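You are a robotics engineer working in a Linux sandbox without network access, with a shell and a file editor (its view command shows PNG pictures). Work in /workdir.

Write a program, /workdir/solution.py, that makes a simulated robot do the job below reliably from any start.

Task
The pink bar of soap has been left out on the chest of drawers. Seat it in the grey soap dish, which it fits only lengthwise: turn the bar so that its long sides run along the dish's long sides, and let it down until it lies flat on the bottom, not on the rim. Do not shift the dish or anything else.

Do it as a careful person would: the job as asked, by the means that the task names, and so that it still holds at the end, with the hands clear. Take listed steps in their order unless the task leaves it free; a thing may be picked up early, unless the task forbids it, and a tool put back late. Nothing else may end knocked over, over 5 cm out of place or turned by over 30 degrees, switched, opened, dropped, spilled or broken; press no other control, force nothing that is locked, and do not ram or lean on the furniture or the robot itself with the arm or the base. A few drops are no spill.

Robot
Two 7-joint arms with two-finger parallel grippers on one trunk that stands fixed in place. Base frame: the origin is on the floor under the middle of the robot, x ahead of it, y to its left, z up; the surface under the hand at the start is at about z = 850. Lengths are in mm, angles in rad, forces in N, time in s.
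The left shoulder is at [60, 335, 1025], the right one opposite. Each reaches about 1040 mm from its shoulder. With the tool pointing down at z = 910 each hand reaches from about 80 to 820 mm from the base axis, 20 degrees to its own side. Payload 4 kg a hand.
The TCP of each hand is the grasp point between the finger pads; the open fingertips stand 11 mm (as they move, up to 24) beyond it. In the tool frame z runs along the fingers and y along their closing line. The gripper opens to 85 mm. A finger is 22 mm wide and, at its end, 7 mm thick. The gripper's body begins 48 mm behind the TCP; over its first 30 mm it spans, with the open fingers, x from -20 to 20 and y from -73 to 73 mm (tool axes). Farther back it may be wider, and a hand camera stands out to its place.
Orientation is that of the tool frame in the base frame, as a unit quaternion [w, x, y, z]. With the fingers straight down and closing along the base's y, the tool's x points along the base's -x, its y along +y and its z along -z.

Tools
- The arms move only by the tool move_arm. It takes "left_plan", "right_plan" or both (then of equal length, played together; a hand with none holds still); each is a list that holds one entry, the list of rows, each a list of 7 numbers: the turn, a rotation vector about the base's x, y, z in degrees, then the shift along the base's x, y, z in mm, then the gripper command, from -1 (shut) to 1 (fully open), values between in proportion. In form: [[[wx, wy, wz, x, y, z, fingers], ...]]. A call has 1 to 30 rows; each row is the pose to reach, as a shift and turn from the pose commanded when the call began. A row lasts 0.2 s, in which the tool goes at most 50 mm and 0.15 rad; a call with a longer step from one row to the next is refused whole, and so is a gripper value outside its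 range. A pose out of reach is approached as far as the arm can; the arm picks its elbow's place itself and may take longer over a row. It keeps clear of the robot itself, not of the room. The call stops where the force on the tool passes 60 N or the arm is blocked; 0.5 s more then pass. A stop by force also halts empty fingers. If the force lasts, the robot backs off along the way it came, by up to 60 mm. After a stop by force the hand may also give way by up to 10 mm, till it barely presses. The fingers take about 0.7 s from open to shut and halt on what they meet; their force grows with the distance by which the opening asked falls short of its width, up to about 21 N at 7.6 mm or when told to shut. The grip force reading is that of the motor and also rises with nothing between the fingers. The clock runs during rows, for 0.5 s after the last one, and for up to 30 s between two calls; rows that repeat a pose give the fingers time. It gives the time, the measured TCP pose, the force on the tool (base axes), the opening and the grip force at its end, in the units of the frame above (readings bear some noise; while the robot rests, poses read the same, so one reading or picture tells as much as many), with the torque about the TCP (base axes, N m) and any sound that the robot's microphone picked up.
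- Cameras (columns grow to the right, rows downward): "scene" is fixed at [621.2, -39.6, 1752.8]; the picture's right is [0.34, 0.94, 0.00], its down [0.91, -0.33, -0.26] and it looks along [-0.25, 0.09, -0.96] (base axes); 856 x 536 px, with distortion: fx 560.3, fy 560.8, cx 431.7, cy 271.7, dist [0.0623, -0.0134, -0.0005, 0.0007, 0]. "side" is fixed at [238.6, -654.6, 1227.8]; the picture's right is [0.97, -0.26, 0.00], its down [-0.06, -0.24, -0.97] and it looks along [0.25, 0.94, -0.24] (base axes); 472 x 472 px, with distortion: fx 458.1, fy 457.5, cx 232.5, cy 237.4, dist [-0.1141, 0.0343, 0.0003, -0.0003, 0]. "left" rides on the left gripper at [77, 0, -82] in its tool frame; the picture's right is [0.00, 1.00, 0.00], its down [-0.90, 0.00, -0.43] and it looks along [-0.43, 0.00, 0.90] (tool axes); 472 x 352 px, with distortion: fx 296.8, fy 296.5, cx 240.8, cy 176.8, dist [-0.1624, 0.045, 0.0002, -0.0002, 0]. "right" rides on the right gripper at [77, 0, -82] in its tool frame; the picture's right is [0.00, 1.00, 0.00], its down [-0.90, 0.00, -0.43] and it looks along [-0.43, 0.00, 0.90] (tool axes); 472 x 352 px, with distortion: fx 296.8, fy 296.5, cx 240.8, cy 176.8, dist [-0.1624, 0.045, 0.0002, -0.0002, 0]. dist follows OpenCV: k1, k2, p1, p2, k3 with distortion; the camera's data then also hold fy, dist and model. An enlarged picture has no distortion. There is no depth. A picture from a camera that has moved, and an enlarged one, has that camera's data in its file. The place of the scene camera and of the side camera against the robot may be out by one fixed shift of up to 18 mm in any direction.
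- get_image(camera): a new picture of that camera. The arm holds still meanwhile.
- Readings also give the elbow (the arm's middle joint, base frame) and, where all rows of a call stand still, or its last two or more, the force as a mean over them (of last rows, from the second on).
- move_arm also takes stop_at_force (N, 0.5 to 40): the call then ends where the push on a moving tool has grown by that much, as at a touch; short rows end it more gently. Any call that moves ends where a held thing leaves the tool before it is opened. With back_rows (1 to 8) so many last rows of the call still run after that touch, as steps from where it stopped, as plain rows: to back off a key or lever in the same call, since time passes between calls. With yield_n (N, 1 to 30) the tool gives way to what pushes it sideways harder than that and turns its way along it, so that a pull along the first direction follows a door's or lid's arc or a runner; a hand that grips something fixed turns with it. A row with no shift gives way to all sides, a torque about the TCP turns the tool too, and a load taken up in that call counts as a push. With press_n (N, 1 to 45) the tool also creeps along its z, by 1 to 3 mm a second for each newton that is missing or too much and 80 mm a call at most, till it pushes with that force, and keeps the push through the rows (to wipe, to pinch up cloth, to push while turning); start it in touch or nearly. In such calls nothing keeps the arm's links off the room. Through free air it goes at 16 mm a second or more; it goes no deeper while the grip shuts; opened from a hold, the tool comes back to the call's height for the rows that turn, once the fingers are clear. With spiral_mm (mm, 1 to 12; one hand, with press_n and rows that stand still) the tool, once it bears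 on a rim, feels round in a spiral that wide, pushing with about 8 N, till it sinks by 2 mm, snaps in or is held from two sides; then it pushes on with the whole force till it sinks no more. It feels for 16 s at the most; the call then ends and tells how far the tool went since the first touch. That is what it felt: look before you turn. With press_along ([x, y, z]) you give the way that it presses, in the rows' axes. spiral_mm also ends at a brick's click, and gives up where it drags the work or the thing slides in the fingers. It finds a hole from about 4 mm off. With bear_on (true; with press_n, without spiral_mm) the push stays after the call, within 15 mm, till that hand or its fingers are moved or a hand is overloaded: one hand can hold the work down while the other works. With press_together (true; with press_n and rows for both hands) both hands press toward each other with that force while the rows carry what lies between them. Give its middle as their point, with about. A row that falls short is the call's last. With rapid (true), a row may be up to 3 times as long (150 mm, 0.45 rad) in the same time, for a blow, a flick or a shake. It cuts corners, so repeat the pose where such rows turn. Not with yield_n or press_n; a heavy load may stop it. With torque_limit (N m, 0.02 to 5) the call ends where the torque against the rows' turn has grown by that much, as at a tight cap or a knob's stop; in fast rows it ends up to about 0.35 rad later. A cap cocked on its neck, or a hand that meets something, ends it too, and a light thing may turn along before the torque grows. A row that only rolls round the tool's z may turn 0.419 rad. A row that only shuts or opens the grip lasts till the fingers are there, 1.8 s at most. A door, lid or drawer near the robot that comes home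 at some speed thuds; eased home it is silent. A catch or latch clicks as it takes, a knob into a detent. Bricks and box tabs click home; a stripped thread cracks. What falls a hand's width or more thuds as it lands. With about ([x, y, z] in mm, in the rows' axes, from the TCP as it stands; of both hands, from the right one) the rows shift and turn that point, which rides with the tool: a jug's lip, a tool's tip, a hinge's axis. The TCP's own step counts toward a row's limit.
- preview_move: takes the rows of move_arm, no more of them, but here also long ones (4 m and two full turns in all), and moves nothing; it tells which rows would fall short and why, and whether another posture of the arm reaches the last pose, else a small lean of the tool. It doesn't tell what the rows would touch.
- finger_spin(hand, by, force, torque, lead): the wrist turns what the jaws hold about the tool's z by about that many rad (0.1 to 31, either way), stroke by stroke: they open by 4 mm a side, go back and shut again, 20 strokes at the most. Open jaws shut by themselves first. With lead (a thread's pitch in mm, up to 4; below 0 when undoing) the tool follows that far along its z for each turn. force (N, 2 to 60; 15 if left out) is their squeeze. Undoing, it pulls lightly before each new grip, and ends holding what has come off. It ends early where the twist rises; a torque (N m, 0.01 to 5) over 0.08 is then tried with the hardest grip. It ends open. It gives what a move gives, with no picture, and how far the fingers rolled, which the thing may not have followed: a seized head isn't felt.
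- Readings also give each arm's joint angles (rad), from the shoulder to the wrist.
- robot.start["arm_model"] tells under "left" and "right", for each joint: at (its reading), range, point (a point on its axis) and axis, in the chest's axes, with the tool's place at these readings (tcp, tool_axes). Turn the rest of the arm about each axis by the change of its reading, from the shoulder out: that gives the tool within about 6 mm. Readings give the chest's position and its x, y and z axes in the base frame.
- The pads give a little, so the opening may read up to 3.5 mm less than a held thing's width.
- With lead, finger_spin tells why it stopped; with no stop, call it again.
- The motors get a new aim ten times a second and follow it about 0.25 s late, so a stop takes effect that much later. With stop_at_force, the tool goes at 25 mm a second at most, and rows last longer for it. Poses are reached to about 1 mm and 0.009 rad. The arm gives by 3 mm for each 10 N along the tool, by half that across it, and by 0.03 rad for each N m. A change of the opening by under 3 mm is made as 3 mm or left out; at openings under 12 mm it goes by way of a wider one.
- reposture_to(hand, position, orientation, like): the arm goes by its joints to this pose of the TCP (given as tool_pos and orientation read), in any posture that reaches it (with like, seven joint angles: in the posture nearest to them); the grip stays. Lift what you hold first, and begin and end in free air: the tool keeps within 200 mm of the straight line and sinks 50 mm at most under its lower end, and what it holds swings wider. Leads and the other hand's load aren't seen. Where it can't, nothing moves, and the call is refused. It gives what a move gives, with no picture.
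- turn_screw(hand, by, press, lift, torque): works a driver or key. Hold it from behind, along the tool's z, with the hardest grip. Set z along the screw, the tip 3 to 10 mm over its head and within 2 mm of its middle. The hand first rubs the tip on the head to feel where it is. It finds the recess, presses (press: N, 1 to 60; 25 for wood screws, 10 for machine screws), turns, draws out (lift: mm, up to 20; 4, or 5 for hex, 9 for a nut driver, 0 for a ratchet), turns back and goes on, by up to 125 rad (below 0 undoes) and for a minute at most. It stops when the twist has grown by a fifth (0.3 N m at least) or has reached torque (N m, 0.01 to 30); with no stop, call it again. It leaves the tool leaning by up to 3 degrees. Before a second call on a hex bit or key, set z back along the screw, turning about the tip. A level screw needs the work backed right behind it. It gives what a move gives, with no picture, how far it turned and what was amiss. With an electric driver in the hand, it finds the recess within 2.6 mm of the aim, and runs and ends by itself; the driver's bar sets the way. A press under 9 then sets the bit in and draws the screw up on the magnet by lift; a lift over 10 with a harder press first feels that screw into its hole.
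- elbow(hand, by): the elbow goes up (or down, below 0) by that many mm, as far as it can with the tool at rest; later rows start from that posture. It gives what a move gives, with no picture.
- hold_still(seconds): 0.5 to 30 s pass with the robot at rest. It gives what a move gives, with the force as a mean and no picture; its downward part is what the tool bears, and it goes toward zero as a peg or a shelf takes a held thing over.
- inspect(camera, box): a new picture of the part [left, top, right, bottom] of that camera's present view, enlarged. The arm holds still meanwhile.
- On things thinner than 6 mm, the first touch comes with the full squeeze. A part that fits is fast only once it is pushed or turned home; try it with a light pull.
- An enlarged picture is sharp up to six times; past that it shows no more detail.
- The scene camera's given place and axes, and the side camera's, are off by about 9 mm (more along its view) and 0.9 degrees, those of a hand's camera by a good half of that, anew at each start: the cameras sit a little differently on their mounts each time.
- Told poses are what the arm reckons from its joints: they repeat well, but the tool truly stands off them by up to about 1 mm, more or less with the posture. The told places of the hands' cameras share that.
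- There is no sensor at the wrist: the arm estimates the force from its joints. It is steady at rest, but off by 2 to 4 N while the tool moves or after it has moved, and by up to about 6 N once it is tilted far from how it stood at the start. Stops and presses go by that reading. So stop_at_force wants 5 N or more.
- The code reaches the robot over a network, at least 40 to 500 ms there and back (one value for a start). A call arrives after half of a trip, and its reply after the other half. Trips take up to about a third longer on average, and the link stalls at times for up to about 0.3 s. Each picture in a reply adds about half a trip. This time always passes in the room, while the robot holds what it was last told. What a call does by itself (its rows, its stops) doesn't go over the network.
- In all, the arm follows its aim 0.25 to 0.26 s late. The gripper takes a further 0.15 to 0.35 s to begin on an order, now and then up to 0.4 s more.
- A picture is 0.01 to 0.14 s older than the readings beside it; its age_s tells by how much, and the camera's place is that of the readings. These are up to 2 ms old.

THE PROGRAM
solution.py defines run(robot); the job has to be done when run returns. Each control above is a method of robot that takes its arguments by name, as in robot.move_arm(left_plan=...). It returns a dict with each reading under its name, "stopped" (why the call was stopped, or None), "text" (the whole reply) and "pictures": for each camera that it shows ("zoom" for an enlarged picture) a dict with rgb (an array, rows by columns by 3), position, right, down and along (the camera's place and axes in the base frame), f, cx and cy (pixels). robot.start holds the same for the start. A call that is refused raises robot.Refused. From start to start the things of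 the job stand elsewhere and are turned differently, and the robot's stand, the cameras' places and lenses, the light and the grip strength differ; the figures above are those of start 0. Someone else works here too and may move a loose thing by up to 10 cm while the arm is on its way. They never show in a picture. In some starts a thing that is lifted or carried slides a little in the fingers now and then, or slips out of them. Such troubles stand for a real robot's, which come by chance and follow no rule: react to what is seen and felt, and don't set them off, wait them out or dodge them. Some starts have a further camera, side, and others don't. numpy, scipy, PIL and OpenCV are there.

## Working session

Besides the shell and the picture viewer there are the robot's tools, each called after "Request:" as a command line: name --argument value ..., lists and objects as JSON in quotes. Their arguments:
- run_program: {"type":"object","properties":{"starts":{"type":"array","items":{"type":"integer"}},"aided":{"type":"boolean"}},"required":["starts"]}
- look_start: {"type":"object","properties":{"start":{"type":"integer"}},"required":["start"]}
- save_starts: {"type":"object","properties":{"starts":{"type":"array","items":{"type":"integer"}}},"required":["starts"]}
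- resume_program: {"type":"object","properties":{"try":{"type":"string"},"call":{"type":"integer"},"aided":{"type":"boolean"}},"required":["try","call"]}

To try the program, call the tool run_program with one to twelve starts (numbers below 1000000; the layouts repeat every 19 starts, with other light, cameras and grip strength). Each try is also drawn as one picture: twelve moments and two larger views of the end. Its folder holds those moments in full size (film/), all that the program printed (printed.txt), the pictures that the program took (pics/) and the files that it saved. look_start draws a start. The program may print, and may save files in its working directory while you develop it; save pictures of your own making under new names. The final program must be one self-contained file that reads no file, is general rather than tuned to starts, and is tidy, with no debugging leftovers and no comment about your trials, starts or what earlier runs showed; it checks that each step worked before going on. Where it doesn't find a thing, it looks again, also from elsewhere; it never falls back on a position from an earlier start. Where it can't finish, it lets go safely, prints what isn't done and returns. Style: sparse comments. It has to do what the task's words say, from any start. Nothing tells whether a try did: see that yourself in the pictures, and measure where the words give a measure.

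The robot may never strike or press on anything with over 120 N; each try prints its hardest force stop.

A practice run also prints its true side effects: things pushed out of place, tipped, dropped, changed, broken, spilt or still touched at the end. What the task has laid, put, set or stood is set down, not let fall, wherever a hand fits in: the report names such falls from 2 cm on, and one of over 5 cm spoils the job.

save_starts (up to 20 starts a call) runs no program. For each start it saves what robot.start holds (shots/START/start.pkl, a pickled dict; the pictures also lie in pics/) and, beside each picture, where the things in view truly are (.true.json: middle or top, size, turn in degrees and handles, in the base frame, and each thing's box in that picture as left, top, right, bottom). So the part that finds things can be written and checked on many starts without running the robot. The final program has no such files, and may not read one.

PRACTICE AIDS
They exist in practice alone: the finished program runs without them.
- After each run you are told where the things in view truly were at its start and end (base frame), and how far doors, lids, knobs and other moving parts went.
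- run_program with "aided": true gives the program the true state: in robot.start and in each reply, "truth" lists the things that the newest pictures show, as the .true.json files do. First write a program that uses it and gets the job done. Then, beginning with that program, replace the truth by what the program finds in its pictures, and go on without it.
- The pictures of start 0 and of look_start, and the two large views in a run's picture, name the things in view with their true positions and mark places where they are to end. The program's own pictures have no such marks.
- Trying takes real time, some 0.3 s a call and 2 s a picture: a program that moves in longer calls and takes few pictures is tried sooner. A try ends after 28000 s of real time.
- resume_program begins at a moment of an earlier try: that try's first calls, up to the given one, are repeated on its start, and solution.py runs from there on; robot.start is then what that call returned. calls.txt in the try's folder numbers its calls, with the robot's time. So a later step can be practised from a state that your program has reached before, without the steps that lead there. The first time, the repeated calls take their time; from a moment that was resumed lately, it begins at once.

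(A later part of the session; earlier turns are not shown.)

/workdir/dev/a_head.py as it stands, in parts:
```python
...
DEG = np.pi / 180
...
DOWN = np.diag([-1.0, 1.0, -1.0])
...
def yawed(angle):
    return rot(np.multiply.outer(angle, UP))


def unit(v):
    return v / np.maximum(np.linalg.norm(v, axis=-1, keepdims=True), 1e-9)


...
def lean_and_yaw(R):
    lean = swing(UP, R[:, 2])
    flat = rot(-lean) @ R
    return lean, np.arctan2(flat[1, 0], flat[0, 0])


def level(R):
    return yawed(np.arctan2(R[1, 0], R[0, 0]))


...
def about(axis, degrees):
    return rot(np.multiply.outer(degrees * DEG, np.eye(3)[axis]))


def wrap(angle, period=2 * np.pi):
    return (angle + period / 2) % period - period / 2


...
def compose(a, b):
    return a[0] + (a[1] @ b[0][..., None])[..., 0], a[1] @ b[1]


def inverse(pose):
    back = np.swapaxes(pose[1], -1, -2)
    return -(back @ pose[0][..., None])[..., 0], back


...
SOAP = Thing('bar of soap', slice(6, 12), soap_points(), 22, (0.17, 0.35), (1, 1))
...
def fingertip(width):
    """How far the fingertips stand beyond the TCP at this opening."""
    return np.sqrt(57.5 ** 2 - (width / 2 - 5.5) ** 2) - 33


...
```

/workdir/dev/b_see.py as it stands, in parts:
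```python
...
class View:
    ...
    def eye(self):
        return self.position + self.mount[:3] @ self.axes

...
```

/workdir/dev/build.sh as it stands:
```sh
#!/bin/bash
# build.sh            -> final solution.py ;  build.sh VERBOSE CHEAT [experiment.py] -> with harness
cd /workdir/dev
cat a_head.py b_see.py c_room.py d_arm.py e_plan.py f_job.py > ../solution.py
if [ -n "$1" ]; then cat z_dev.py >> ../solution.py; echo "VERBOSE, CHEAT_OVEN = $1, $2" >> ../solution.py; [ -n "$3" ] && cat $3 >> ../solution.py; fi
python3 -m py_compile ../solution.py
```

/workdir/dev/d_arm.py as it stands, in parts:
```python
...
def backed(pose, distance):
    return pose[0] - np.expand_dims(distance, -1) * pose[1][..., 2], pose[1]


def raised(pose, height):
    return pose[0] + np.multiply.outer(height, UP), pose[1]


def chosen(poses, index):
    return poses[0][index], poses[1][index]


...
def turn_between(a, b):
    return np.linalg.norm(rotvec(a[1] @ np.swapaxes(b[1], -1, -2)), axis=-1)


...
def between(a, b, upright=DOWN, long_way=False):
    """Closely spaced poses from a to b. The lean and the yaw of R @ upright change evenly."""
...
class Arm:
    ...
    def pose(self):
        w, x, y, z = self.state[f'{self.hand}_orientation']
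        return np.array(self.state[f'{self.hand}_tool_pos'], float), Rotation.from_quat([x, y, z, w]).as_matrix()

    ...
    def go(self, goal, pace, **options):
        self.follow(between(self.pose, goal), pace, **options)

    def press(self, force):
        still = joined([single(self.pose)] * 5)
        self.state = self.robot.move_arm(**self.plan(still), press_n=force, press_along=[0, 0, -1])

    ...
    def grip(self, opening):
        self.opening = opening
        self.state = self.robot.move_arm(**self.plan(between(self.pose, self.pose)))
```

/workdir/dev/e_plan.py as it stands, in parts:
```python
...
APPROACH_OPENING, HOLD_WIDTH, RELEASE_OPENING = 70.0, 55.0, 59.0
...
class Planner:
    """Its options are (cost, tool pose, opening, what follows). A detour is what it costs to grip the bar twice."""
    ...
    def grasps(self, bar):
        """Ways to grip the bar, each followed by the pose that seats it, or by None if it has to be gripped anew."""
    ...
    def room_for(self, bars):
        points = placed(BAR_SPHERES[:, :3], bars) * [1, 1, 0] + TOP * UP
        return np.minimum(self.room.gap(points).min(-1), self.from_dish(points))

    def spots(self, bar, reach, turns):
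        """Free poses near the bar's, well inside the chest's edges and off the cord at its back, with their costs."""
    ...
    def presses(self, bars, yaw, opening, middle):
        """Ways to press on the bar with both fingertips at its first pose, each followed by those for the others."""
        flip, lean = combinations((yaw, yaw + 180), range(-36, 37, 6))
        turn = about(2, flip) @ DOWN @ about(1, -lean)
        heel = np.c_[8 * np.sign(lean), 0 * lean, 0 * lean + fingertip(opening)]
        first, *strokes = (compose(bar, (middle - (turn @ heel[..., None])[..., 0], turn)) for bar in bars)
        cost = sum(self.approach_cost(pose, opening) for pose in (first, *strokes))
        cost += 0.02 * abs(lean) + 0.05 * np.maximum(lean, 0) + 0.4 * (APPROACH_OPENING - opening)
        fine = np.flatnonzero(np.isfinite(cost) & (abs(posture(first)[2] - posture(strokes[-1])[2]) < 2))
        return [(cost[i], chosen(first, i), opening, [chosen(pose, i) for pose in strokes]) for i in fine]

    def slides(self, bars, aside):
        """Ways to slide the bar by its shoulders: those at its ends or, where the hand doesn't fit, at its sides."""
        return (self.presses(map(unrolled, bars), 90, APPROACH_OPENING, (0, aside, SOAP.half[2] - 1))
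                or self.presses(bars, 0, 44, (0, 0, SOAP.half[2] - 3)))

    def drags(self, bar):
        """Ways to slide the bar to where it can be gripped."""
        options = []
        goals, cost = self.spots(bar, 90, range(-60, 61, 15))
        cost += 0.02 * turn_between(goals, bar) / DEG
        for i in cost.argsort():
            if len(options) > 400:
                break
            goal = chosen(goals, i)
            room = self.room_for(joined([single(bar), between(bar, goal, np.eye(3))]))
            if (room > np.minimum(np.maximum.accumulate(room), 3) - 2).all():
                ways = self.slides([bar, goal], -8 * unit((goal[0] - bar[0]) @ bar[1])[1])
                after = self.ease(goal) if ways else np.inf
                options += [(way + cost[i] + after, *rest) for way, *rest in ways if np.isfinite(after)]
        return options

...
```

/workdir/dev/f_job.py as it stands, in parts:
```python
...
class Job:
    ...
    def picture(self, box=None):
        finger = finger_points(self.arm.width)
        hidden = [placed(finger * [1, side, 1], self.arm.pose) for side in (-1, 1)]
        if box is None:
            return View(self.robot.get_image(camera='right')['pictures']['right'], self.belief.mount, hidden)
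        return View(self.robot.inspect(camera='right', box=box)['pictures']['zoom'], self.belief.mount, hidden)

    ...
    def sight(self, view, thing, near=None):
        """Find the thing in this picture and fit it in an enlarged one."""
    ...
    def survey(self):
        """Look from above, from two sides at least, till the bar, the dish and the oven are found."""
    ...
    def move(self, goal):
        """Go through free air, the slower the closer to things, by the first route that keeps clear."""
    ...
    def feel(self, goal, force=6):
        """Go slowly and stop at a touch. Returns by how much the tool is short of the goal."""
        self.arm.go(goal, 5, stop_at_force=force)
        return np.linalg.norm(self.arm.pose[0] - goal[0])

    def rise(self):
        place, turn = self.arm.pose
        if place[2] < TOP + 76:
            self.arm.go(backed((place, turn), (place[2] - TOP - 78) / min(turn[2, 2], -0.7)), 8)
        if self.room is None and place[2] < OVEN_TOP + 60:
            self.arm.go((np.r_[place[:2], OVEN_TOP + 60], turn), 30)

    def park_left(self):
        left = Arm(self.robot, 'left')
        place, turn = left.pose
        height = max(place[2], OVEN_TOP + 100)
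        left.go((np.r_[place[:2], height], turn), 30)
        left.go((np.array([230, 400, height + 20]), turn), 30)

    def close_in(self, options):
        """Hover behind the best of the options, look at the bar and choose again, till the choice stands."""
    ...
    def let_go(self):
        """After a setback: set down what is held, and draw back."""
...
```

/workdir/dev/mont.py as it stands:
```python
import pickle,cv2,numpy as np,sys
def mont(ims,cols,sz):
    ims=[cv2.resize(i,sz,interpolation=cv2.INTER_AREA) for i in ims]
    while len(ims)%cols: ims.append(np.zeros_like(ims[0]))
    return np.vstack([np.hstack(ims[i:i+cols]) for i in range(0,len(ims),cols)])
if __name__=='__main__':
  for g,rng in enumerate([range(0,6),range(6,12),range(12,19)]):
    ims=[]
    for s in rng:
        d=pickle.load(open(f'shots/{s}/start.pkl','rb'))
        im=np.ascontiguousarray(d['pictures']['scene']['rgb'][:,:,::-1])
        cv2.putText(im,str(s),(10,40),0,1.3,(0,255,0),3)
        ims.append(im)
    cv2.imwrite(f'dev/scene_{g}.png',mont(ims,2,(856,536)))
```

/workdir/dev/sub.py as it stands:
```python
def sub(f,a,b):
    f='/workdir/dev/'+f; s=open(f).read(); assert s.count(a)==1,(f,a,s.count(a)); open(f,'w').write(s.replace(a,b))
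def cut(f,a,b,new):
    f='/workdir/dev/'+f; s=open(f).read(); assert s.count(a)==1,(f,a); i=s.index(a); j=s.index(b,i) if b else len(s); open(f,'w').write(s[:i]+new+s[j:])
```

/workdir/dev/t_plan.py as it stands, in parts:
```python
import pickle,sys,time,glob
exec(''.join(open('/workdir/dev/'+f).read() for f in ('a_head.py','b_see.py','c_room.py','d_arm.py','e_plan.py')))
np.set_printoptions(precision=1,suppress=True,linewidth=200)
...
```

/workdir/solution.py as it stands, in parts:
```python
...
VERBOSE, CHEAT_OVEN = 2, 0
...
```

Request:
run_program --starts '[60,61,64,62]' --aided true

```text
start 60: the program ran to its end; ended at 517 s after 494 calls; force stops 0; side effects: none; picture: runs/029_start60/film.png
truly, at the start (base frame, mm): bar of soap middle [605.0, 115.0, 865.0], turned -74.0 degrees; soap dish middle [753.0, -148.0, 862.0], turned 149.0 degrees; mini oven temperature dial middle [383.0, 208.0, 1042.0], turned to -0.0 degrees (shut 0.0, open 270.0); mini oven timer dial middle [383.0, 208.0, 944.0], turned to 0.0 degrees (shut 0.0, open 270.0); polymer clay bear middle [421.0, -85.0, 857.0], turned -100.0 degrees; small baking tin middle [420.0, -50.0, 857.0], turned 90.0 degrees; dial middle [620.0, -180.0, 898.0], turned to 0.0 degrees (shut 0.0, open 355.0); polymer clay heart middle [419.0, -15.0, 857.0], turned -100.0 degrees; kitchen timer middle [620.0, -180.0, 867.0], turned -90.0 degrees; mini oven door middle [397.0, 429.0, 993.0], turned to -0.0 degrees (shut 0.0, open 88.0); mini oven plug middle [838.0, 0.0, 1050.0], turned -90.0 degrees; top chest drawer middle [510.0, 200.0, 721.0], slid to 0.0 (shut 0.0, open 393.0); mini oven cord middle [793.0, 72.0, 890.0]
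truly, at the end (base frame, mm): bar of soap middle [697.0, -197.0, 872.0], turned 149.0 degrees; soap dish middle [753.0, -149.0, 862.0], turned 150.0 degrees; mini oven door middle [397.0, 429.0, 993.0], turned to -0.0 degrees (shut 0.0, open 88.0); mini oven temperature dial middle [383.0, 208.0, 1042.0], turned to -0.0 degrees (shut 0.0, open 270.0); dial middle [620.0, -180.0, 898.0], turned to 0.0 degrees (shut 0.0, open 355.0); kitchen timer middle [620.0, -180.0, 867.0], turned -90.0 degrees; mini oven timer dial middle [383.0, 208.0, 944.0], turned to 0.0 degrees (shut 0.0, open 270.0); plug middle [779.0, -500.0, 873.0], turned -90.0 degrees; mini oven plug middle [838.0, 0.0, 1050.0], turned -90.0 degrees
truly, parts that move: mini oven temperature dial turns from 0 (shut) to 270 (open) degrees: -0 at the start, -0 to -0 on the way, -0 at the end; mini oven timer dial turns from 0 (shut) to 270 (open) degrees: 0 at the start, 0 to 0 on the way, 0 at the end; dial turns from 0 (shut) to 355 (open) degrees: 0 at the start, 0 to 0 on the way, 0 at the end; mini oven door turns from 0 (shut) to 88 (open) degrees: -0 at the start, -0 to -0 on the way, -0 at the end; top chest drawer slides from 0 (shut) to 393 (open) mm: 0 at the start, 0 to 0 on the way, 0 at the end; second chest drawer slides from 0 (shut) to 393 (open) mm: 0 at the start, 0 to 0 on the way, 0 at the end
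DROP 13 [ 94. -42.   3.] yaw -88 tilt 0
END 2 [-0. -4. 12.] t 0 dish moved [0. 0.] 0.0
DROP 67 [ 43. -71.   3.] yaw 24 tilt 3
END 2 [-1. -3. 12.] t 0 dish moved [-1. -1.] 1.0
DROP 123 [-10.  44.  27.] yaw -16 tilt 0
END 1 [ 1. -2. 12.] t 0 dish moved [0. 0.] 0.0
DROP 163 [24. 70. 10.] yaw -1 tilt 31
Setback: the hand does not fit at the bar.
Setback: the hand does not fit at the bar.
Setback: the hand does not fit at the bar.
Setback: the hand does not fit at the bar.
Setback: the hand does not fit at the bar.
Setback: the hand does not fit at the bar.
Setback: the hand does not fit at the bar.
Setback: the hand does not fit at the bar.
END -1 [24. 70. 10.] t 31 dish moved [0. 0.] 0.0
cpu 101

start 61: the program ran to its end; ended at 946 s after 670 calls; force stops 0; side effects: none; picture: runs/029_start61/film.png
truly, at the start (base frame, mm): bar of soap middle [449.0, 93.0, 865.0], turned -20.0 degrees; soap dish middle [586.0, -57.0, 862.0], turned -31.0 degrees; mini oven temperature dial middle [383.0, 208.0, 1042.0], turned to -0.0 degrees (shut 0.0, open 270.0); mini oven timer dial middle [383.0, 208.0, 944.0], turned to 0.0 degrees (shut 0.0, open 270.0); mini oven door middle [397.0, 429.0, 993.0], turned to -0.0 degrees (shut 0.0, open 88.0); polymer clay bear middle [392.0, -85.0, 857.0], turned -100.0 degrees; dial middle [591.0, -180.0, 898.0], turned to 0.0 degrees (shut 0.0, open 355.0); small baking tin middle [391.0, -50.0, 857.0], turned 90.0 degrees; polymer clay heart middle [390.0, -15.0, 857.0], turned -100.0 degrees; kitchen timer middle [591.0, -180.0, 867.0], turned -90.0 degrees; mini oven plug middle [838.0, 0.0, 1050.0], turned -90.0 degrees; top chest drawer middle [510.0, 200.0, 721.0], slid to 0.0 (shut 0.0, open 393.0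)
truly, at the end (base frame, mm): bar of soap middle [588.0, -55.0, 874.0], turned -34.0 degrees; soap dish middle [588.0, -56.0, 862.0], turned -34.0 degrees; dial middle [591.0, -180.0, 898.0], turned to 0.0 degrees (shut 0.0, open 355.0); mini oven door middle [397.0, 429.0, 993.0], turned to -0.0 degrees (shut 0.0, open 88.0); mini oven temperature dial middle [383.0, 208.0, 1042.0], turned to -0.0 degrees (shut 0.0, open 270.0); kitchen timer middle [591.0, -180.0, 867.0], turned -90.0 degrees; polymer clay bear middle [392.0, -85.0, 857.0], turned -100.0 degrees; mini oven timer dial middle [383.0, 208.0, 944.0], turned to 0.0 degrees (shut 0.0, open 270.0); mini oven plug middle [838.0, 0.0, 1050.0], turned -90.0 degrees; small baking tin middle [391.0, -50.0, 857.0], turned 90.0 degrees; polymer clay heart middle [390.0, -15.0, 857.0], turned -100.0 degrees
truly, parts that move: mini oven temperature dial turns from 0 (shut) to 270 (open) degrees: -0 at the start, -0 to -0 on the way, -0 at the end; mini oven timer dial turns from 0 (shut) to 270 (open) degrees: 0 at the start, 0 to 0 on the way, 0 at the end; mini oven door turns from 0 (shut) to 88 (open) degrees: -0 at the start, -0 to -0 on the way, -0 at the end; dial turns from 0 (shut) to 355 (open) degrees: 0 at the start, 0 to 0 on the way, 0 at the end; top chest drawer slides from 0 (shut) to 393 (open) mm: 0 at the start, 0 to 0 on the way, 0 at the end; second chest drawer slides from 0 (shut) to 393 (open) mm: 0 at the start, 0 to 0 on the way, 0 at the end
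DROP 15 [-15. -82.   3.] yaw -26 tilt 0
END 2 [-1. -1. 12.] t 0 dish moved [0. 0.] 0.0
DROP 70 [-92. -21.   3.] yaw -81 tilt 0
END 2 [ 1.  3. 12.] t 0 dish moved [0. 0.] 0.0
DROP 125 [-87. -35.   3.] yaw -48 tilt 0
END 2 [ 1. -3. 12.] t 0 dish moved [3. 2.] -3.0
DROP 180 [-40. -19.  26.] yaw -67 tilt 1
END 1 [-0. -1. 12.] t 0 dish moved [0. 0.] 0.0
DROP 220 [18. 20. 20.] yaw 27 tilt 23
END 1 [ 0. -4. 12.] t 0 dish moved [-1. -1.] 0.0
DROP 260 [64. 55.  3.] yaw -47 tilt 11
END 2 [-1.  1. 12.] t 0 dish moved [0. 0.] 0.0
no grasp
cpu 116

start 64: the program ran to its end; ended at 76 s after 49 calls; force stops 0; side effects: none; picture: runs/029_start64/film.png
truly, at the start (base frame, mm): bar of soap middle [561.0, 178.0, 865.0], turned -20.0 degrees; soap dish middle [555.0, 44.0, 862.0], turned 106.0 degrees; mini oven temperature dial middle [383.0, 259.0, 1042.0], turned to -0.0 degrees (shut 0.0, open 270.0); mini oven timer dial middle [383.0, 259.0, 944.0], turned to 0.0 degrees (shut 0.0, open 270.0); dial middle [589.0, -130.0, 898.0], turned to 0.0 degrees (shut 0.0, open 355.0); polymer clay bear middle [390.0, -35.0, 857.0], turned -100.0 degrees; kitchen timer middle [589.0, -130.0, 867.0], turned -90.0 degrees; small baking tin middle [389.0, 0.0, 857.0], turned 90.0 degrees; mini oven door middle [397.0, 479.0, 993.0], turned to -0.0 degrees (shut 0.0, open 88.0); polymer clay heart middle [388.0, 35.0, 857.0], turned -100.0 degrees
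truly, at the end (base frame, mm): bar of soap middle [628.0, 174.0, 865.0], turned -2.0 degrees; soap dish middle [555.0, 44.0, 862.0], turned 106.0 degrees; mini oven temperature dial middle [383.0, 259.0, 1042.0], turned to -0.0 degrees (shut 0.0, open 270.0); dial middle [589.0, -130.0, 898.0], turned to 0.0 degrees (shut 0.0, open 355.0); mini oven door middle [397.0, 479.0, 993.0], turned to -0.0 degrees (shut 0.0, open 88.0); kitchen timer middle [589.0, -130.0, 867.0], turned -90.0 degrees; polymer clay bear middle [390.0, -35.0, 857.0], turned -100.0 degrees; mini oven timer dial middle [383.0, 259.0, 944.0], turned to 0.0 degrees (shut 0.0, open 270.0); small baking tin middle [389.0, 0.0, 857.0], turned 90.0 degrees; polymer clay heart middle [388.0, 35.0, 857.0], turned -100.0 degrees
truly, parts that move: mini oven temperature dial turns from 0 (shut) to 270 (open) degrees: -0 at the start, -0 to -0 on the way, -0 at the end; mini oven timer dial turns from 0 (shut) to 270 (open) degrees: 0 at the start, 0 to 0 on the way, 0 at the end; dial turns from 0 (shut) to 355 (open) degrees: 0 at the start, 0 to 0 on the way, 0 at the end; mini oven door turns from 0 (shut) to 88 (open) degrees: -0 at the start, -0 to -0 on the way, -0 at the end; top chest drawer slides from 0 (shut) to 393 (open) mm: 0 at the start, 0 to 0 on the way, 0 at the end; second chest drawer slides from 0 (shut) to 393 (open) mm: 0 at the start, 0 to 0 on the way, 0 at the end
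no grasp
cpu 16

start 62: the program ran to its end; ended at 372 s after 297 calls; force stops 0; side effects: none; picture: runs/029_start62/film.png
truly, at the start (base frame, mm): bar of soap middle [657.0, 64.0, 865.0], turned -36.0 degrees; soap dish middle [798.0, -62.0, 862.0], turned 101.0 degrees; mini oven temperature dial middle [583.0, 159.0, 1042.0], turned to -0.0 degrees (shut 0.0, open 270.0); mini oven timer dial middle [583.0, 159.0, 944.0], turned to 0.0 degrees (shut 0.0, open 270.0); mini oven door middle [597.0, 379.0, 993.0], turned to -0.0 degrees (shut 0.0, open 88.0); polymer clay heart middle [613.0, -65.0, 857.0], turned -100.0 degrees; polymer clay bear middle [615.0, -135.0, 857.0], turned -100.0 degrees; small baking tin middle [614.0, -100.0, 857.0], turned 90.0 degrees
truly, at the end (base frame, mm): bar of soap middle [802.0, -61.0, 874.0], turned 103.0 degrees; soap dish middle [798.0, -62.0, 862.0], turned 101.0 degrees; dial middle [814.0, -230.0, 898.0], turned to 0.0 degrees (shut 0.0, open 355.0); kitchen timer middle [814.0, -230.0, 867.0], turned -90.0 degrees; polymer clay bear middle [615.0, -135.0, 857.0], turned -100.0 degrees; small baking tin middle [614.0, -100.0, 857.0], turned 90.0 degrees; polymer clay heart middle [613.0, -65.0, 857.0], turned -100.0 degrees; mini oven plug middle [1038.0, -50.0, 1050.0], turned -90.0 degrees; mini oven door middle [597.0, 379.0, 993.0], turned to -0.0 degrees (shut 0.0, open 88.0); mini oven temperature dial middle [583.0, 159.0, 1042.0], turned to -0.0 degrees (shut 0.0, open 270.0)
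truly, parts that move: mini oven temperature dial turns from 0 (shut) to 270 (open) degrees: -0 at the start, -0 to -0 on the way, -0 at the end; mini oven timer dial turns from 0 (shut) to 270 (open) degrees: 0 at the start, 0 to 0 on the way, 0 at the end; mini oven door turns from 0 (shut) to 88 (open) degrees: -0 at the start, -0 to -0 on the way, -0 at the end; dial turns from 0 (shut) to 355 (open) degrees: 0 at the start, 0 to 0 on the way, 0 at the end; top chest drawer slides from 0 (shut) to 393 (open) mm: 0 at the start, 0 to 0 on the way, 0 at the end; second chest drawer slides from 0 (shut) to 393 (open) mm: 0 at the start, 0 to 0 on the way, 0 at the end
DROP 25 [-19.  82.   3.] yaw -10 tilt 0
Setback: stopped in row 14 (right hand): the held thing left the tool.
Setback: the bar is not in the fingers.
END 6 [ 0. -4. 12.] t 0 dish moved [0. 0.] 0.0
no grasp
cpu 54
```

```bash
cd /workdir; sed -n '/DROP/,$p' runs/029_start62/full.txt | grep -E '^  [a-z]|Setback|right[0-9]+ soap' | cut -c1-110; python3 dev/t_drag.py runs/029_start60 runs/029_start64; grep -E '^  [a-z]|soap err' runs/029_start64/full.txt | cut -c1-110
```

```text
    right87 soap err [-0.7 -0.1  0.4] -0.0 roll -6.3 pitch -0.0 /0 z 865
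  slide t129 w 69.9 [ 740 -160  865] y-45 t11 [798 -62 862] y101 t0
    right121 soap err [-0.4 -0.7  0.5] 0.4 roll 3.9 pitch -0.2 /11 z 865
  pick t161 w 54.1 [ 740 -161  902] y-45 t11 [798 -62 862] y101 t0
  seat t165 w 0.0 [ 757 -144  865] y-22 t0 [798 -62 862] y101 t0
Setback: stopped in row 14 (right hand): the held thing left the tool.
  let_go t168 w 58.9 [ 757 -144  865] y-22 t0 [798 -62 862] y101 t0
    right152 soap err [-0.4 -0.9 -0.3] 0.4 roll -6.9 pitch -0.8 /0 z 865
  slide t211 w 69.9 [ 741 -157  865] y-9 t11 [798 -62 862] y101 t0
    right185 soap err [ 0.  -0.2  0.3] -0.1 roll 4.6 pitch -0.2 /11 z 865
  pick t241 w 2.1 [ 741 -155  865] y-9 t0 [798 -62 862] y101 t0
Setback: the bar is not in the fingers.
  let_go t245 w 58.9 [ 741 -155  865] y-9 t0 [798 -62 862] y101 t0
    right215 soap err [ 0.  -0.1 -0.5] 0.0 roll -6.6 pitch -0.3 /0 z 865
  pick t275 w 54.5 [ 741 -154  903] y-9 t0 [798 -62 862] y101 t0
    right222 soap err [ 0.2 -1.4 -0.2] -0.3 roll -12.3 pitch -0.4 /8 z 901
  seat t301 w 59.1 [804 -60 874] y101 t0 [798 -62 862] y101 t0
    right255 soap err [ 0.4 -0.8  0.8] -0.4 roll -4.3 pitch 0.3 /0 z 874
  slide t342 w 70.4 [802 -61 874] y103 t0 [798 -62 862] y101 t0
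runs/029_start60 0 0.16000652313232422
runs/029_start64 402 3.8546388149261475
4.335377555950583 70.0 [  0.6 -30.1   1. ] 15.062438835145567 [ 0.   0.6 -0.8]
    rightz8 soap err [ 6.5 -3.6 -0. ] -0.4 roll -3.6 pitch -0.0 /0 z 865
    rightz13 soap err [-0.6 -0.7 -0.1] -0.3 roll -3.6 pitch 0.0 /0 z 865
  oven 224.4 226.0
    rightz23 soap err [-0.3 -0.8 -0.2] -0.3 roll -3.8 pitch 0.0 /0 z 865
    right26 soap err [ 0.  -1.  -0.1] -0.3 roll -4.0 pitch 0.1 /0 z 865
  slide t59 w 69.9 [628 174 865] y-2 t11 [555  44 862] y106 t0
    rightz39 soap err [ 1.1 -0.1 -1.9] -0.9 roll 5.2 pitch 1.7 /11 z 865
    rightz44 soap err [ 0.3 -0.7 -1. ] -0.6 roll 5.5 pitch 1.3 /11 z 865
```

View /workdir/dev/m.png

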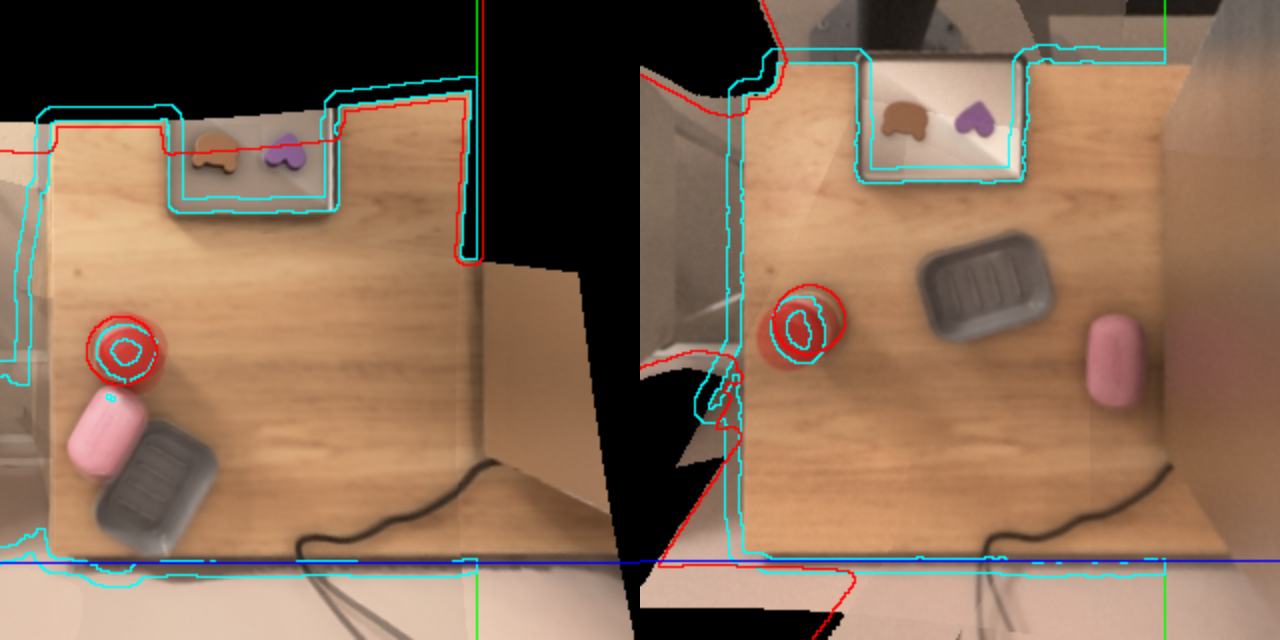

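```bash
cd /workdir; sed -n '/right26 soap/,/slide t59/p' runs/029_start64/full.txt | cut -c1-140; for r in runs/0{12,13,14,15,16,17,22,23,24,25,26,27,28,29}_start*/full.txt; do n=$(grep -c '^  slide' $r); [ $n -gt 0 ] && echo "$r $(grep '^  slide' $r | awk '{printf "%s %s %s %s %s %s | ", $5,$6,$7,$8,$9,""}' | cut -c1-150)"; done
```

```text
    right26 soap err [ 0.  -1.  -0.1] -0.3 roll -4.0 pitch 0.1 /0 z 865
      mv 27 39.4 [560.2, 175.4, 897.6] [0.9, 0.8, 3.4] 70.5 stopped in row 4 (right hand): the force on the tool changed by as much as was a
      mv 28 41.0 [560.4, 175.6, 896.7] [0.4, -1.2, 10.9] 70.7  q7 0.84/1.09
      mv 29 45.3 [600.6, 157.0, 895.0] [-1.8, 1.8, 10.8] 71.3  q7 1.10/1.33
      mv 30 49.4 [643.4, 132.7, 869.3] [-2.5, -0.1, 6.4] 70.5  q7 1.37/1.53
      mv 31 56.8 [644.3, 131.7, 874.0] [0.8, 1.8, -0.1] 70.5  q7 1.36/1.52
      mv 32 58.8 [644.3, 131.8, 881.1] [0.2, -0.1, 0.5] 69.9  q7 1.35/1.51
  slide t59 w 69.9 [628 174 865] y-2 t11 [555  44 862] y106 t0
runs/012_start0/full.txt [422 56 865] y18 t11  | 
runs/012_start5/full.txt [737 68 865] y-33 t0  | [737 68 865] y-33 t0  | [737 68 865] y-33 t0  | [737 68 865] y-33 t0  | [737 68 865] y-33 t0  | [737 68 865] y-33 t0  | [737 6
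runs/012_start7/full.txt [579 163 865] y-18 t11  | 
runs/013_start26/full.txt [635 134 865] y-9 t11  | 
runs/013_start8/full.txt [574 245 865] y14 t11  | 
runs/016_start42/full.txt [587 -52 874] y-31 t0  | 
runs/016_start47/full.txt [660 -50 874] y-91 t0  | 
runs/022_start42/full.txt [587 -56 874] y-31 t11  | [587 -56 874] y-31 t11  | [587 -56 874] y-31 t11  | 
runs/022_start43/full.txt [734 42 865] y-84 t0  | [798 -63 874] y-79 t0  | 
runs/022_start47/full.txt [656 -51 874] y-90 t11  | [656 -51 874] y-89 t11  | [656 -51 874] y-90 t11  | 
runs/022_start57/full.txt [420 78 865] y10 t11  | [504 63 865] y40 t11  | [667 33 874] y89 t2  | 
runs/023_start47/full.txt [652 -51 874] y-90 t0  | 
runs/023_start49/full.txt [594 -50 874] y13 t0  | 
runs/023_start62/full.txt [796 -62 874] y-79 t4  | [796 -62 874] y-80 t2  | [795 -64 874] y-79 t0  | 
runs/026_start25/full.txt [662 150 874] y90 t0  | 
runs/026_start28/full.txt [680 5 874] y-50 t2  | [680 5 874] y-50 t2  | [680 5 874] y-50 t2  | [680 5 874] y-50 t2  | [680 5 874] y-50 t2  | [680 5 874] y-50 t2  | [680 5 874] 
runs/026_start39/full.txt [556 -1 874] y143 t0  | 
runs/026_start44/full.txt [652 157 874] y84 t11  | [652 157 874] y84 t11  | [652 157 874] y84 t11  | 
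runs/027_start52/full.txt [578 -23 874] y14 t0  | 
runs/027_start58/full.txt [497 -69 865] y116 t0  | [469 39 865] y73 t11  | [468 75 865] y47 t11  | [559 1 874] y146 t0  | 
runs/027_start60/full.txt [ 757 -144 874] y149  | [ 755 -142 874] y149  | [ 763 -152 874] y127  | 
runs/028_start60/full.txt [694 -61 865] y-121 t0  | [681 -31 865] y-122 t11  | [754 -63 865] y175 t0  | [754 -63 865] y175 t0  | [754 -63 865] y175 t0  | [754 -63 865] y175 t0 
runs/028_start61/full.txt [ 536 -121 865] y-51  | [ 536 -121 865] y-51  | [ 536 -121 865] y-51  | [ 536 -121 865] y-51  | [ 536 -121 865] y-51  | [ 536 -121 865] y-51  | [ 536 
runs/029_start60/full.txt [677 -18 865] y-121 t11  | [676 -34 865] y174 t0  | [ 697 -197 872] y149  | [ 697 -197 872] y149  | [ 697 -197 872] y149  | [ 697 -197 872] y149  | [ 
runs/029_start61/full.txt [ 508 -123 865] y-57  | [514 37 865] y-113 t0  | [505 50 865] y88 t0  | [673 13 865] y-81 t11  | 
runs/029_start62/full.txt [657 50 865] y-51 t7  | [ 740 -160 865] y-45  | [ 741 -157 865] y-9  | [802 -61 874] y103 t0  | 
runs/029_start64/full.txt [628 174 865] y-2 t11  | grep: runs/017_start*/full.txt: No such file or directory
bash: [: -gt: unary operator expected
```

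```bash
cd /workdir/dev; cat > x_slide2.py <<'E'
def EXPERIMENT(robot):
    global VERBOSE
    job = Job(robot); job.park_left(); job.survey(); arm = job.arm
    planner = Planner(job.room, job.dish)
    def bar():
        t = TRUTH['bar of soap']; return np.array(t['centre']), yawed(wrap(t['yaw'] * DEG, np.pi))
    def slide(goal, opening, aside, force=11, lean=36):
        b = bar(); z = {70: 14, 76: 13, 80: 12}[opening]
        side = -np.sign(((goal[0] - b[0]) @ b[1])[1] + 1e-6)
        turn = about(2, 90) @ DOWN @ about(1, -lean * SIGN)
        heel = np.array([8 * np.sign(lean * SIGN), 0, fingertip(opening)])
        first, last = (compose(p, (np.array([0, aside * side, z]) - turn @ heel, turn)) for p in (b, goal))
        if arm.pose[0][2] > 1000: job.move(backed(first, 55))
        arm.opening = opening; arm.go(raised(first, 18), 20); arm.grip(opening)
        job.feel(raised(first, -8), 5); arm.press(force); z0 = arm.pose[0][2]; sunk = arm.pose[0] - first[0]
        arm.go((last[0] + sunk, last[1]), 4, press_n=force, press_along=[0, 0, -1]); z1 = arm.pose[0][2]
        arm.go(raised(arm.pose, z0 - z1 + 20), 5); job.picture()
        e = bar(); d = (e[0] - goal[0]) @ goal[1]
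        return '%3.0f,%3.0f,%3.0f/%2.0f' % (d[0], d[1], wrap(lean_and_yaw(e[1])[1] - lean_and_yaw(goal[1])[1], np.pi) / DEG, z0 - z1)
    SIGN = 1 if (about(2, 90) @ DOWN @ about(1, -36))[1, 2] > 0 else -1
    def at(x, y, yaw): return np.array([x, y, 865.]), yawed(yaw * DEG)
    if HOME is not None:
        for _ in range(2): print(slide(at(660, 140, 0), 78 - 2, 8))
    for opening, aside, force in CONFIGS:
        out = []
        for g in (at(670, 100, 0), at(700, 140, 30), at(640, 140, 0), at(715, 110, 15), at(660, 145, 0)):
            out.append(slide(g, opening, aside, force))
        print('TRIAL', opening, aside, force, ' | '.join(out))
HOME = 1
CONFIGS = [(70, 2, 11), (70, 8, 11), (76, 0, 11), (76, 6, 11), (80, 0, 11), (80, 5, 11), (76, 0, 18), (80, 0, 6)]
E
cd ..; dev/build.sh 1 0 x_slide2.py
```

```text
(no output)
```

Request:
run_program --starts '[64]' --aided true

```text
start 64: the program ran to its end; ended at 526 s after 315 calls; force stops 0; side effects: none; picture: runs/030_start64/film.png
truly, at the start (base frame, mm): bar of soap middle [561.0, 178.0, 865.0], turned -20.0 degrees; soap dish middle [555.0, 44.0, 862.0], turned 106.0 degrees; mini oven temperature dial middle [383.0, 259.0, 1042.0], turned to -0.0 degrees (shut 0.0, open 270.0); mini oven timer dial middle [383.0, 259.0, 944.0], turned to 0.0 degrees (shut 0.0, open 270.0); dial middle [589.0, -130.0, 898.0], turned to 0.0 degrees (shut 0.0, open 355.0); polymer clay bear middle [390.0, -35.0, 857.0], turned -100.0 degrees; kitchen timer middle [589.0, -130.0, 867.0], turned -90.0 degrees; small baking tin middle [389.0, 0.0, 857.0], turned 90.0 degrees; mini oven door middle [397.0, 479.0, 993.0], turned to -0.0 degrees (shut 0.0, open 88.0); polymer clay heart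 middle [388.0, 35.0, 857.0], turned -100.0 degrees
truly, at the end (base frame, mm): bar of soap middle [649.0, 181.0, 865.0], turned 38.0 degrees; soap dish middle [555.0, 44.0, 862.0], turned 106.0 degrees; mini oven cord middle [793.0, 123.0, 890.0]; dial middle [589.0, -130.0, 898.0], turned to 0.0 degrees (shut 0.0, open 355.0); kitchen timer middle [589.0, -130.0, 867.0], turned -90.0 degrees; mini oven temperature dial middle [383.0, 259.0, 1042.0], turned to -0.0 degrees (shut 0.0, open 270.0); mini oven door middle [397.0, 479.0, 993.0], turned to -0.0 degrees (shut 0.0, open 88.0); polymer clay heart middle [388.0, 35.0, 857.0], turned -100.0 degrees; small baking tin middle [389.0, 0.0, 857.0], turned 90.0 degrees; top chest drawer middle [510.0, 250.0, 721.0], slid to 0.0 (shut 0.0, open 393.0); polymer clay bear middle [390.0, -35.0, 857.0], turned -100.0 degrees; mini oven timer dial middle [383.0, 259.0, 944.0], turned to 0.0 degrees (shut 0.0, open 270.0); second chest drawer middle [509.0, 250.0, 545.0], slid to 0.0 (shut 0.0, open 393.0)
truly, parts that move: mini oven temperature dial turns from 0 (shut) to 270 (open) degrees: -0 at the start, -0 to -0 on the way, -0 at the end; mini oven timer dial turns from 0 (shut) to 270 (open) degrees: 0 at the start, 0 to 0 on the way, 0 at the end; dial turns from 0 (shut) to 355 (open) degrees: 0 at the start, 0 to 0 on the way, 0 at the end; mini oven door turns from 0 (shut) to 88 (open) degrees: -0 at the start, -0 to -0 on the way, -0 at the end; top chest drawer slides from 0 (shut) to 393 (open) mm: 0 at the start, 0 to 0 on the way, 0 at the end; second chest drawer slides from 0 (shut) to 393 (open) mm: 0 at the start, 0 to 0 on the way, 0 at the end
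 -1, -5, -3/ 1
  0,  1, -1/ 0
TRIAL 70 2 11  -4, 42, -3/20 | -16, 16,-21/ 2 |   4,  5,  0/ 2 | -20, 46, -2/12 |   8, 29, 19/24
TRIAL 70 8 11  -4, 74, 19/28 | -12, 50, -8/ 2 |  11, 41, 34/26 | -43, 85, 20/28 |  -9, 36, 35/ 1
TRIAL 76 0 11 -19, 81, 35/14 | -22, 60,  5/ 4 |  11, 41, 35/13 | -43, 85, 20/21 |  -9, 36, 35/ 1
TRIAL 76 6 11 -19, 81, 35/12 | -22, 60,  5/ 5 |  11, 41, 35/13 | -43, 85, 20/20 |  -9, 36, 35/ 0
TRIAL 80 0 11 -19, 81, 35/14 | -22, 60,  5/ 8 |  11, 41, 35/ 6 | -43, 85, 20/18 |  -9, 36, 35/ 1
TRIAL 80 5 11 -19, 81, 35/14 | -22, 60,  5/ 6 |  11, 41, 35/11 | -43, 85, 20/18 |  -9, 36, 35/ 0
TRIAL 76 0 18 -19, 81, 35/ 1 | -22, 60,  5/ 2 |  11, 41, 35/ 0 | -45, 86, 23/ 9 | -11, 36, 38/-0
TRIAL 80 0 6 -21, 81, 38/17 | -24, 61,  8/ 2 |   9, 41, 38/28 | -45, 86, 23/34 | -11, 36, 38/ 9
cpu 4
```

```bash
cd /workdir/dev; python3 - <<'E'
from sub import *
cut('x_slide2.py', "    if HOME is not None:", None, '''    print(slide(at(660, 140, 0), 76, 8), slide(at(680, 80, 0), 76, 8))
    for opening, aside, force, lean in CONFIGS:
        out = []
        for g in (at(680, 45, 0), at(680, 80, 0), at(715, 70, 15), at(680, 80, -15), at(680, 80, 15)):
            out.append(slide(g, opening, aside, force, lean))
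            for _ in range(3):
                if np.linalg.norm(bar()[0] - g[0]) > 14 or turn_between(bar(), g) > 0.3: slide(g, 76, 8, 11, 24)
        print('TRIAL', opening, aside, force, lean, ' | '.join(out))
        slide(at(680, 80, 0), 76, 8, 11, 24)
CONFIGS = [(70, 2, 11, 36), (70, 8, 11, 36), (76, 0, 11, 36), (76, 6, 11, 36), (80, 0, 11, 36), (80, 5, 11, 36), (76, 0, 18, 36), (80, 0, 6, 36), (70, 0, 11, 18), (76, 0, 11, 18), (80, 0, 11, 18), (80, 5, 11, 18)]
''')
E
cd ..; dev/build.sh 1 0 x_slide2.py
```

```text
(no output)
```

Request:
run_program --starts '[64]' --aided true

```text
start 64: the program ran to its end; ended at 484 s after 303 calls; force stops 0; side effects: none; picture: runs/031_start64/film.png
truly, at the start (base frame, mm): bar of soap middle [561.0, 178.0, 865.0], turned -20.0 degrees; soap dish middle [555.0, 44.0, 862.0], turned 106.0 degrees; mini oven temperature dial middle [383.0, 259.0, 1042.0], turned to -0.0 degrees (shut 0.0, open 270.0); mini oven timer dial middle [383.0, 259.0, 944.0], turned to 0.0 degrees (shut 0.0, open 270.0); dial middle [589.0, -130.0, 898.0], turned to 0.0 degrees (shut 0.0, open 355.0); polymer clay bear middle [390.0, -35.0, 857.0], turned -100.0 degrees; kitchen timer middle [589.0, -130.0, 867.0], turned -90.0 degrees; small baking tin middle [389.0, 0.0, 857.0], turned 90.0 degrees; mini oven door middle [397.0, 479.0, 993.0], turned to -0.0 degrees (shut 0.0, open 88.0); polymer clay heart middle [388.0, 35.0, 857.0], turned -100.0 degrees
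truly, at the end (base frame, mm): bar of soap middle [686.0, 109.0, 865.0], turned 50.0 degrees; soap dish middle [555.0, 44.0, 862.0], turned 106.0 degrees; mini oven cord middle [793.0, 123.0, 890.0]; dial middle [589.0, -130.0, 898.0], turned to 0.0 degrees (shut 0.0, open 355.0); kitchen timer middle [589.0, -130.0, 867.0], turned -90.0 degrees; mini oven temperature dial middle [383.0, 259.0, 1042.0], turned to -0.0 degrees (shut 0.0, open 270.0); polymer clay heart middle [388.0, 35.0, 857.0], turned -100.0 degrees; top chest drawer middle [510.0, 250.0, 721.0], slid to 0.0 (shut 0.0, open 393.0); mini oven door middle [397.0, 479.0, 993.0], turned to -0.0 degrees (shut 0.0, open 88.0); small baking tin middle [389.0, 0.0, 857.0], turned 90.0 degrees; polymer clay bear middle [390.0, -35.0, 857.0], turned -100.0 degrees; mini oven timer dial middle [383.0, 259.0, 944.0], turned to 0.0 degrees (shut 0.0, open 270.0); second chest drawer middle [509.0, 250.0, 545.0], slid to 0.0 (shut 0.0, open 393.0)
truly, parts that move: mini oven temperature dial turns from 0 (shut) to 270 (open) degrees: -0 at the start, -0 to -0 on the way, -0 at the end; mini oven timer dial turns from 0 (shut) to 270 (open) degrees: 0 at the start, 0 to 0 on the way, 0 at the end; dial turns from 0 (shut) to 355 (open) degrees: 0 at the start, 0 to 0 on the way, 0 at the end; mini oven door turns from 0 (shut) to 88 (open) degrees: -0 at the start, -0 to -0 on the way, -0 at the end; top chest drawer slides from 0 (shut) to 393 (open) mm: 0 at the start, 0 to 0 on the way, 0 at the end; second chest drawer slides from 0 (shut) to 393 (open) mm: 0 at the start, 0 to 0 on the way, 0 at the end
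 -1, -2, -3/ 1  -1, -1,  0/ 1
TRIAL 70 2 11 36   0, 32,  0/12 |  -1,-19, -1/ 2 | -10,  9, -5/ 1 |   4,  3,  4/ 1 |   1,  4,-10/ 1
TRIAL 70 8 11 36   1, 16,  2/ 1 |  -1,  0,  0/ 0 |  -7, -1, -4/ 1 |   3,  4,  2/ 1 |   1, -3, -5/ 1
TRIAL 76 0 11 36   0, 40,  1/ 8 |  -1, -3,  0/ 0 |  -5, 13, -2/ 3 |  -3,  0,  1/ 1 |  -0,  2, -2/ 1
TRIAL 76 6 11 36   0,  2,  0/-0 |   0, -1,  0/ 0 |  -3, -0, -5/ 3 |  -2, -1,  0/ 1 |  -1,  1, -1/ 1
Traceback (most recent call last):
  File "solution.py", line 542, in follow
    self.state = self.robot.move_arm(**self.plan(chosen(path, part)), **options)
                 ~~~~~~~~~~~~~~~~~~~^^^^^^^^^^^^^^^^^^^^^^^^^^^^^^^^^^^^^^^^^^^^
  File "solution.py", line 1082, in call
    out = getattr(s.r, name)(**kw); s.note(out); s.n += 1
Refused: row 1 steps farther than a row can; nothing moved
cpu 4
```

```bash
cd /workdir/dev; python3 - <<'E'
from sub import *
sub('e_plan.py', "heel = np.c_[8 * np.sign(lean)", "heel = np.c_[9.5 * np.sign(lean)")
sub('e_plan.py', "90, APPROACH_OPENING, (0, aside, SOAP.half[2] - 1))", "90, 76, (0, aside, SOAP.half[2] - 2))")
sub('e_plan.py', "0.4 * (APPROACH_OPENING - opening)", "10 * (opening < HOLD_WIDTH)")
sub('e_plan.py', "-8 * unit((goal[0] - bar[0]) @ bar[1])[1])", "np.clip(-20 * unit((goal[0] - bar[0]) @ bar[1])[1], -7, 7))")
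E
cat x_settle.py; cat > x_slide2.py <<'E'
def EXPERIMENT(robot):
    job = Job(robot); job.park_left(); job.survey()
    planner = Planner(job.room, job.dish)
    rng = np.random.default_rng(5)
    for trial in range(9):
        t0 = dict(TRUTH['bar of soap']); b = job.bar
        if trial == 0 and not planner.grasps(b): options = planner.drags
        else:
            goals, cost = planner.spots(b, 60, range(-45, 46, 15))
            for i in rng.permutation(len(cost)):
                g = chosen(goals, i)
                if cost[i] < 5 and planner.room_for(between(b, g, np.eye(3))).min() > 0:
                    options = lambda bar: [w for w in planner.slides([bar, g], np.clip(-20 * unit((g[0] - bar[0]) @ bar[1])[1], -7, 7)) if abs(w[1][1][2, 2]) < (0.9 if trial % 2 else 1.1)]
                    if options(b): break
        rec = []
        _ci = job.close_in
        def ci(o): r = Job.close_in(job, o); rec[:] = [r, job.bar]; return r
        job.close_in = ci
        try:
            job.slide(options); job.rise(); job.sight(job.picture(), SOAP, job.bar[0])
        except Setback as e:
            print('setback', e); job.let_go(); job.survey(); continue
        (first, strokes), b = rec; want = compose(strokes[-1], compose(inverse(first), b)); t1 = TRUTH['bar of soap']
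        print('TRIAL', job.arm.opening, 'lean %.0f' % (np.arccos(-first[1][2, 2]) / DEG), 'want', ((want[0] - b[0]) @ level(b[1]))[:2].round(), '%.0f' % (turn_between(want, b) / DEG), 'err', ((np.array(t1['centre']) - want[0]) @ level(want[1]))[:2].round(), '%.0f' % wrap(t1['yaw'] - lean_and_yaw(want[1])[1] / DEG, 180), 't', t1['tilt'])
QUIET = ('  pick', '  seat', '  slide', '  let_go', '  set_down', '  oven')
E
cd ..; dev/build.sh 1 0 x_slide2.py;  python3 dev/t_plan.py runs/012_start0 runs/012_start7 runs/013_start8
```

```text
def EXPERIMENT(robot):
    job = Job(robot); job.park_left(); job.step(); job.survey()
    planner = Planner(job.room, job.dish)
    for k in range(5):
        t0 = dict(TRUTH['bar of soap'])
        try:
            job.slide(planner.settles)
            job.rise(); job.arm.robot.hold_still(seconds=2); job.sight(job.picture(), SOAP, job.bar[0])
        except Setback as e:
            print('setback', e); job.let_go(); job.survey()
        print('TRIAL', brief(t0), '->', brief(TRUTH['bar of soap']), 'dish', brief(TRUTH['soap dish']))
for _n in ('slide',): setattr(Job, _n, getattr(Job, _n).__closure__[0].cell_contents)
runs/012_start0 back 828.0 grasps 0 direct 0 ease inf seat min 0.6 1.8s drags 215 11.2 76 [ -4.9 -11.6  -0.1] 45 2.6s
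runs/012_start7 back 826.0 grasps 0 direct 0 ease inf seat min 0.0 1.7s drags 404 7.3 76 [ 80.1 -40.9   0.2] 30 4.2s
runs/013_start8 back 832.0 grasps 0 direct 0 ease inf seat min 0.6 1.7s drags 401 6.8 76 [ -1.9 -32.9   0.4] 3 7.8s
```

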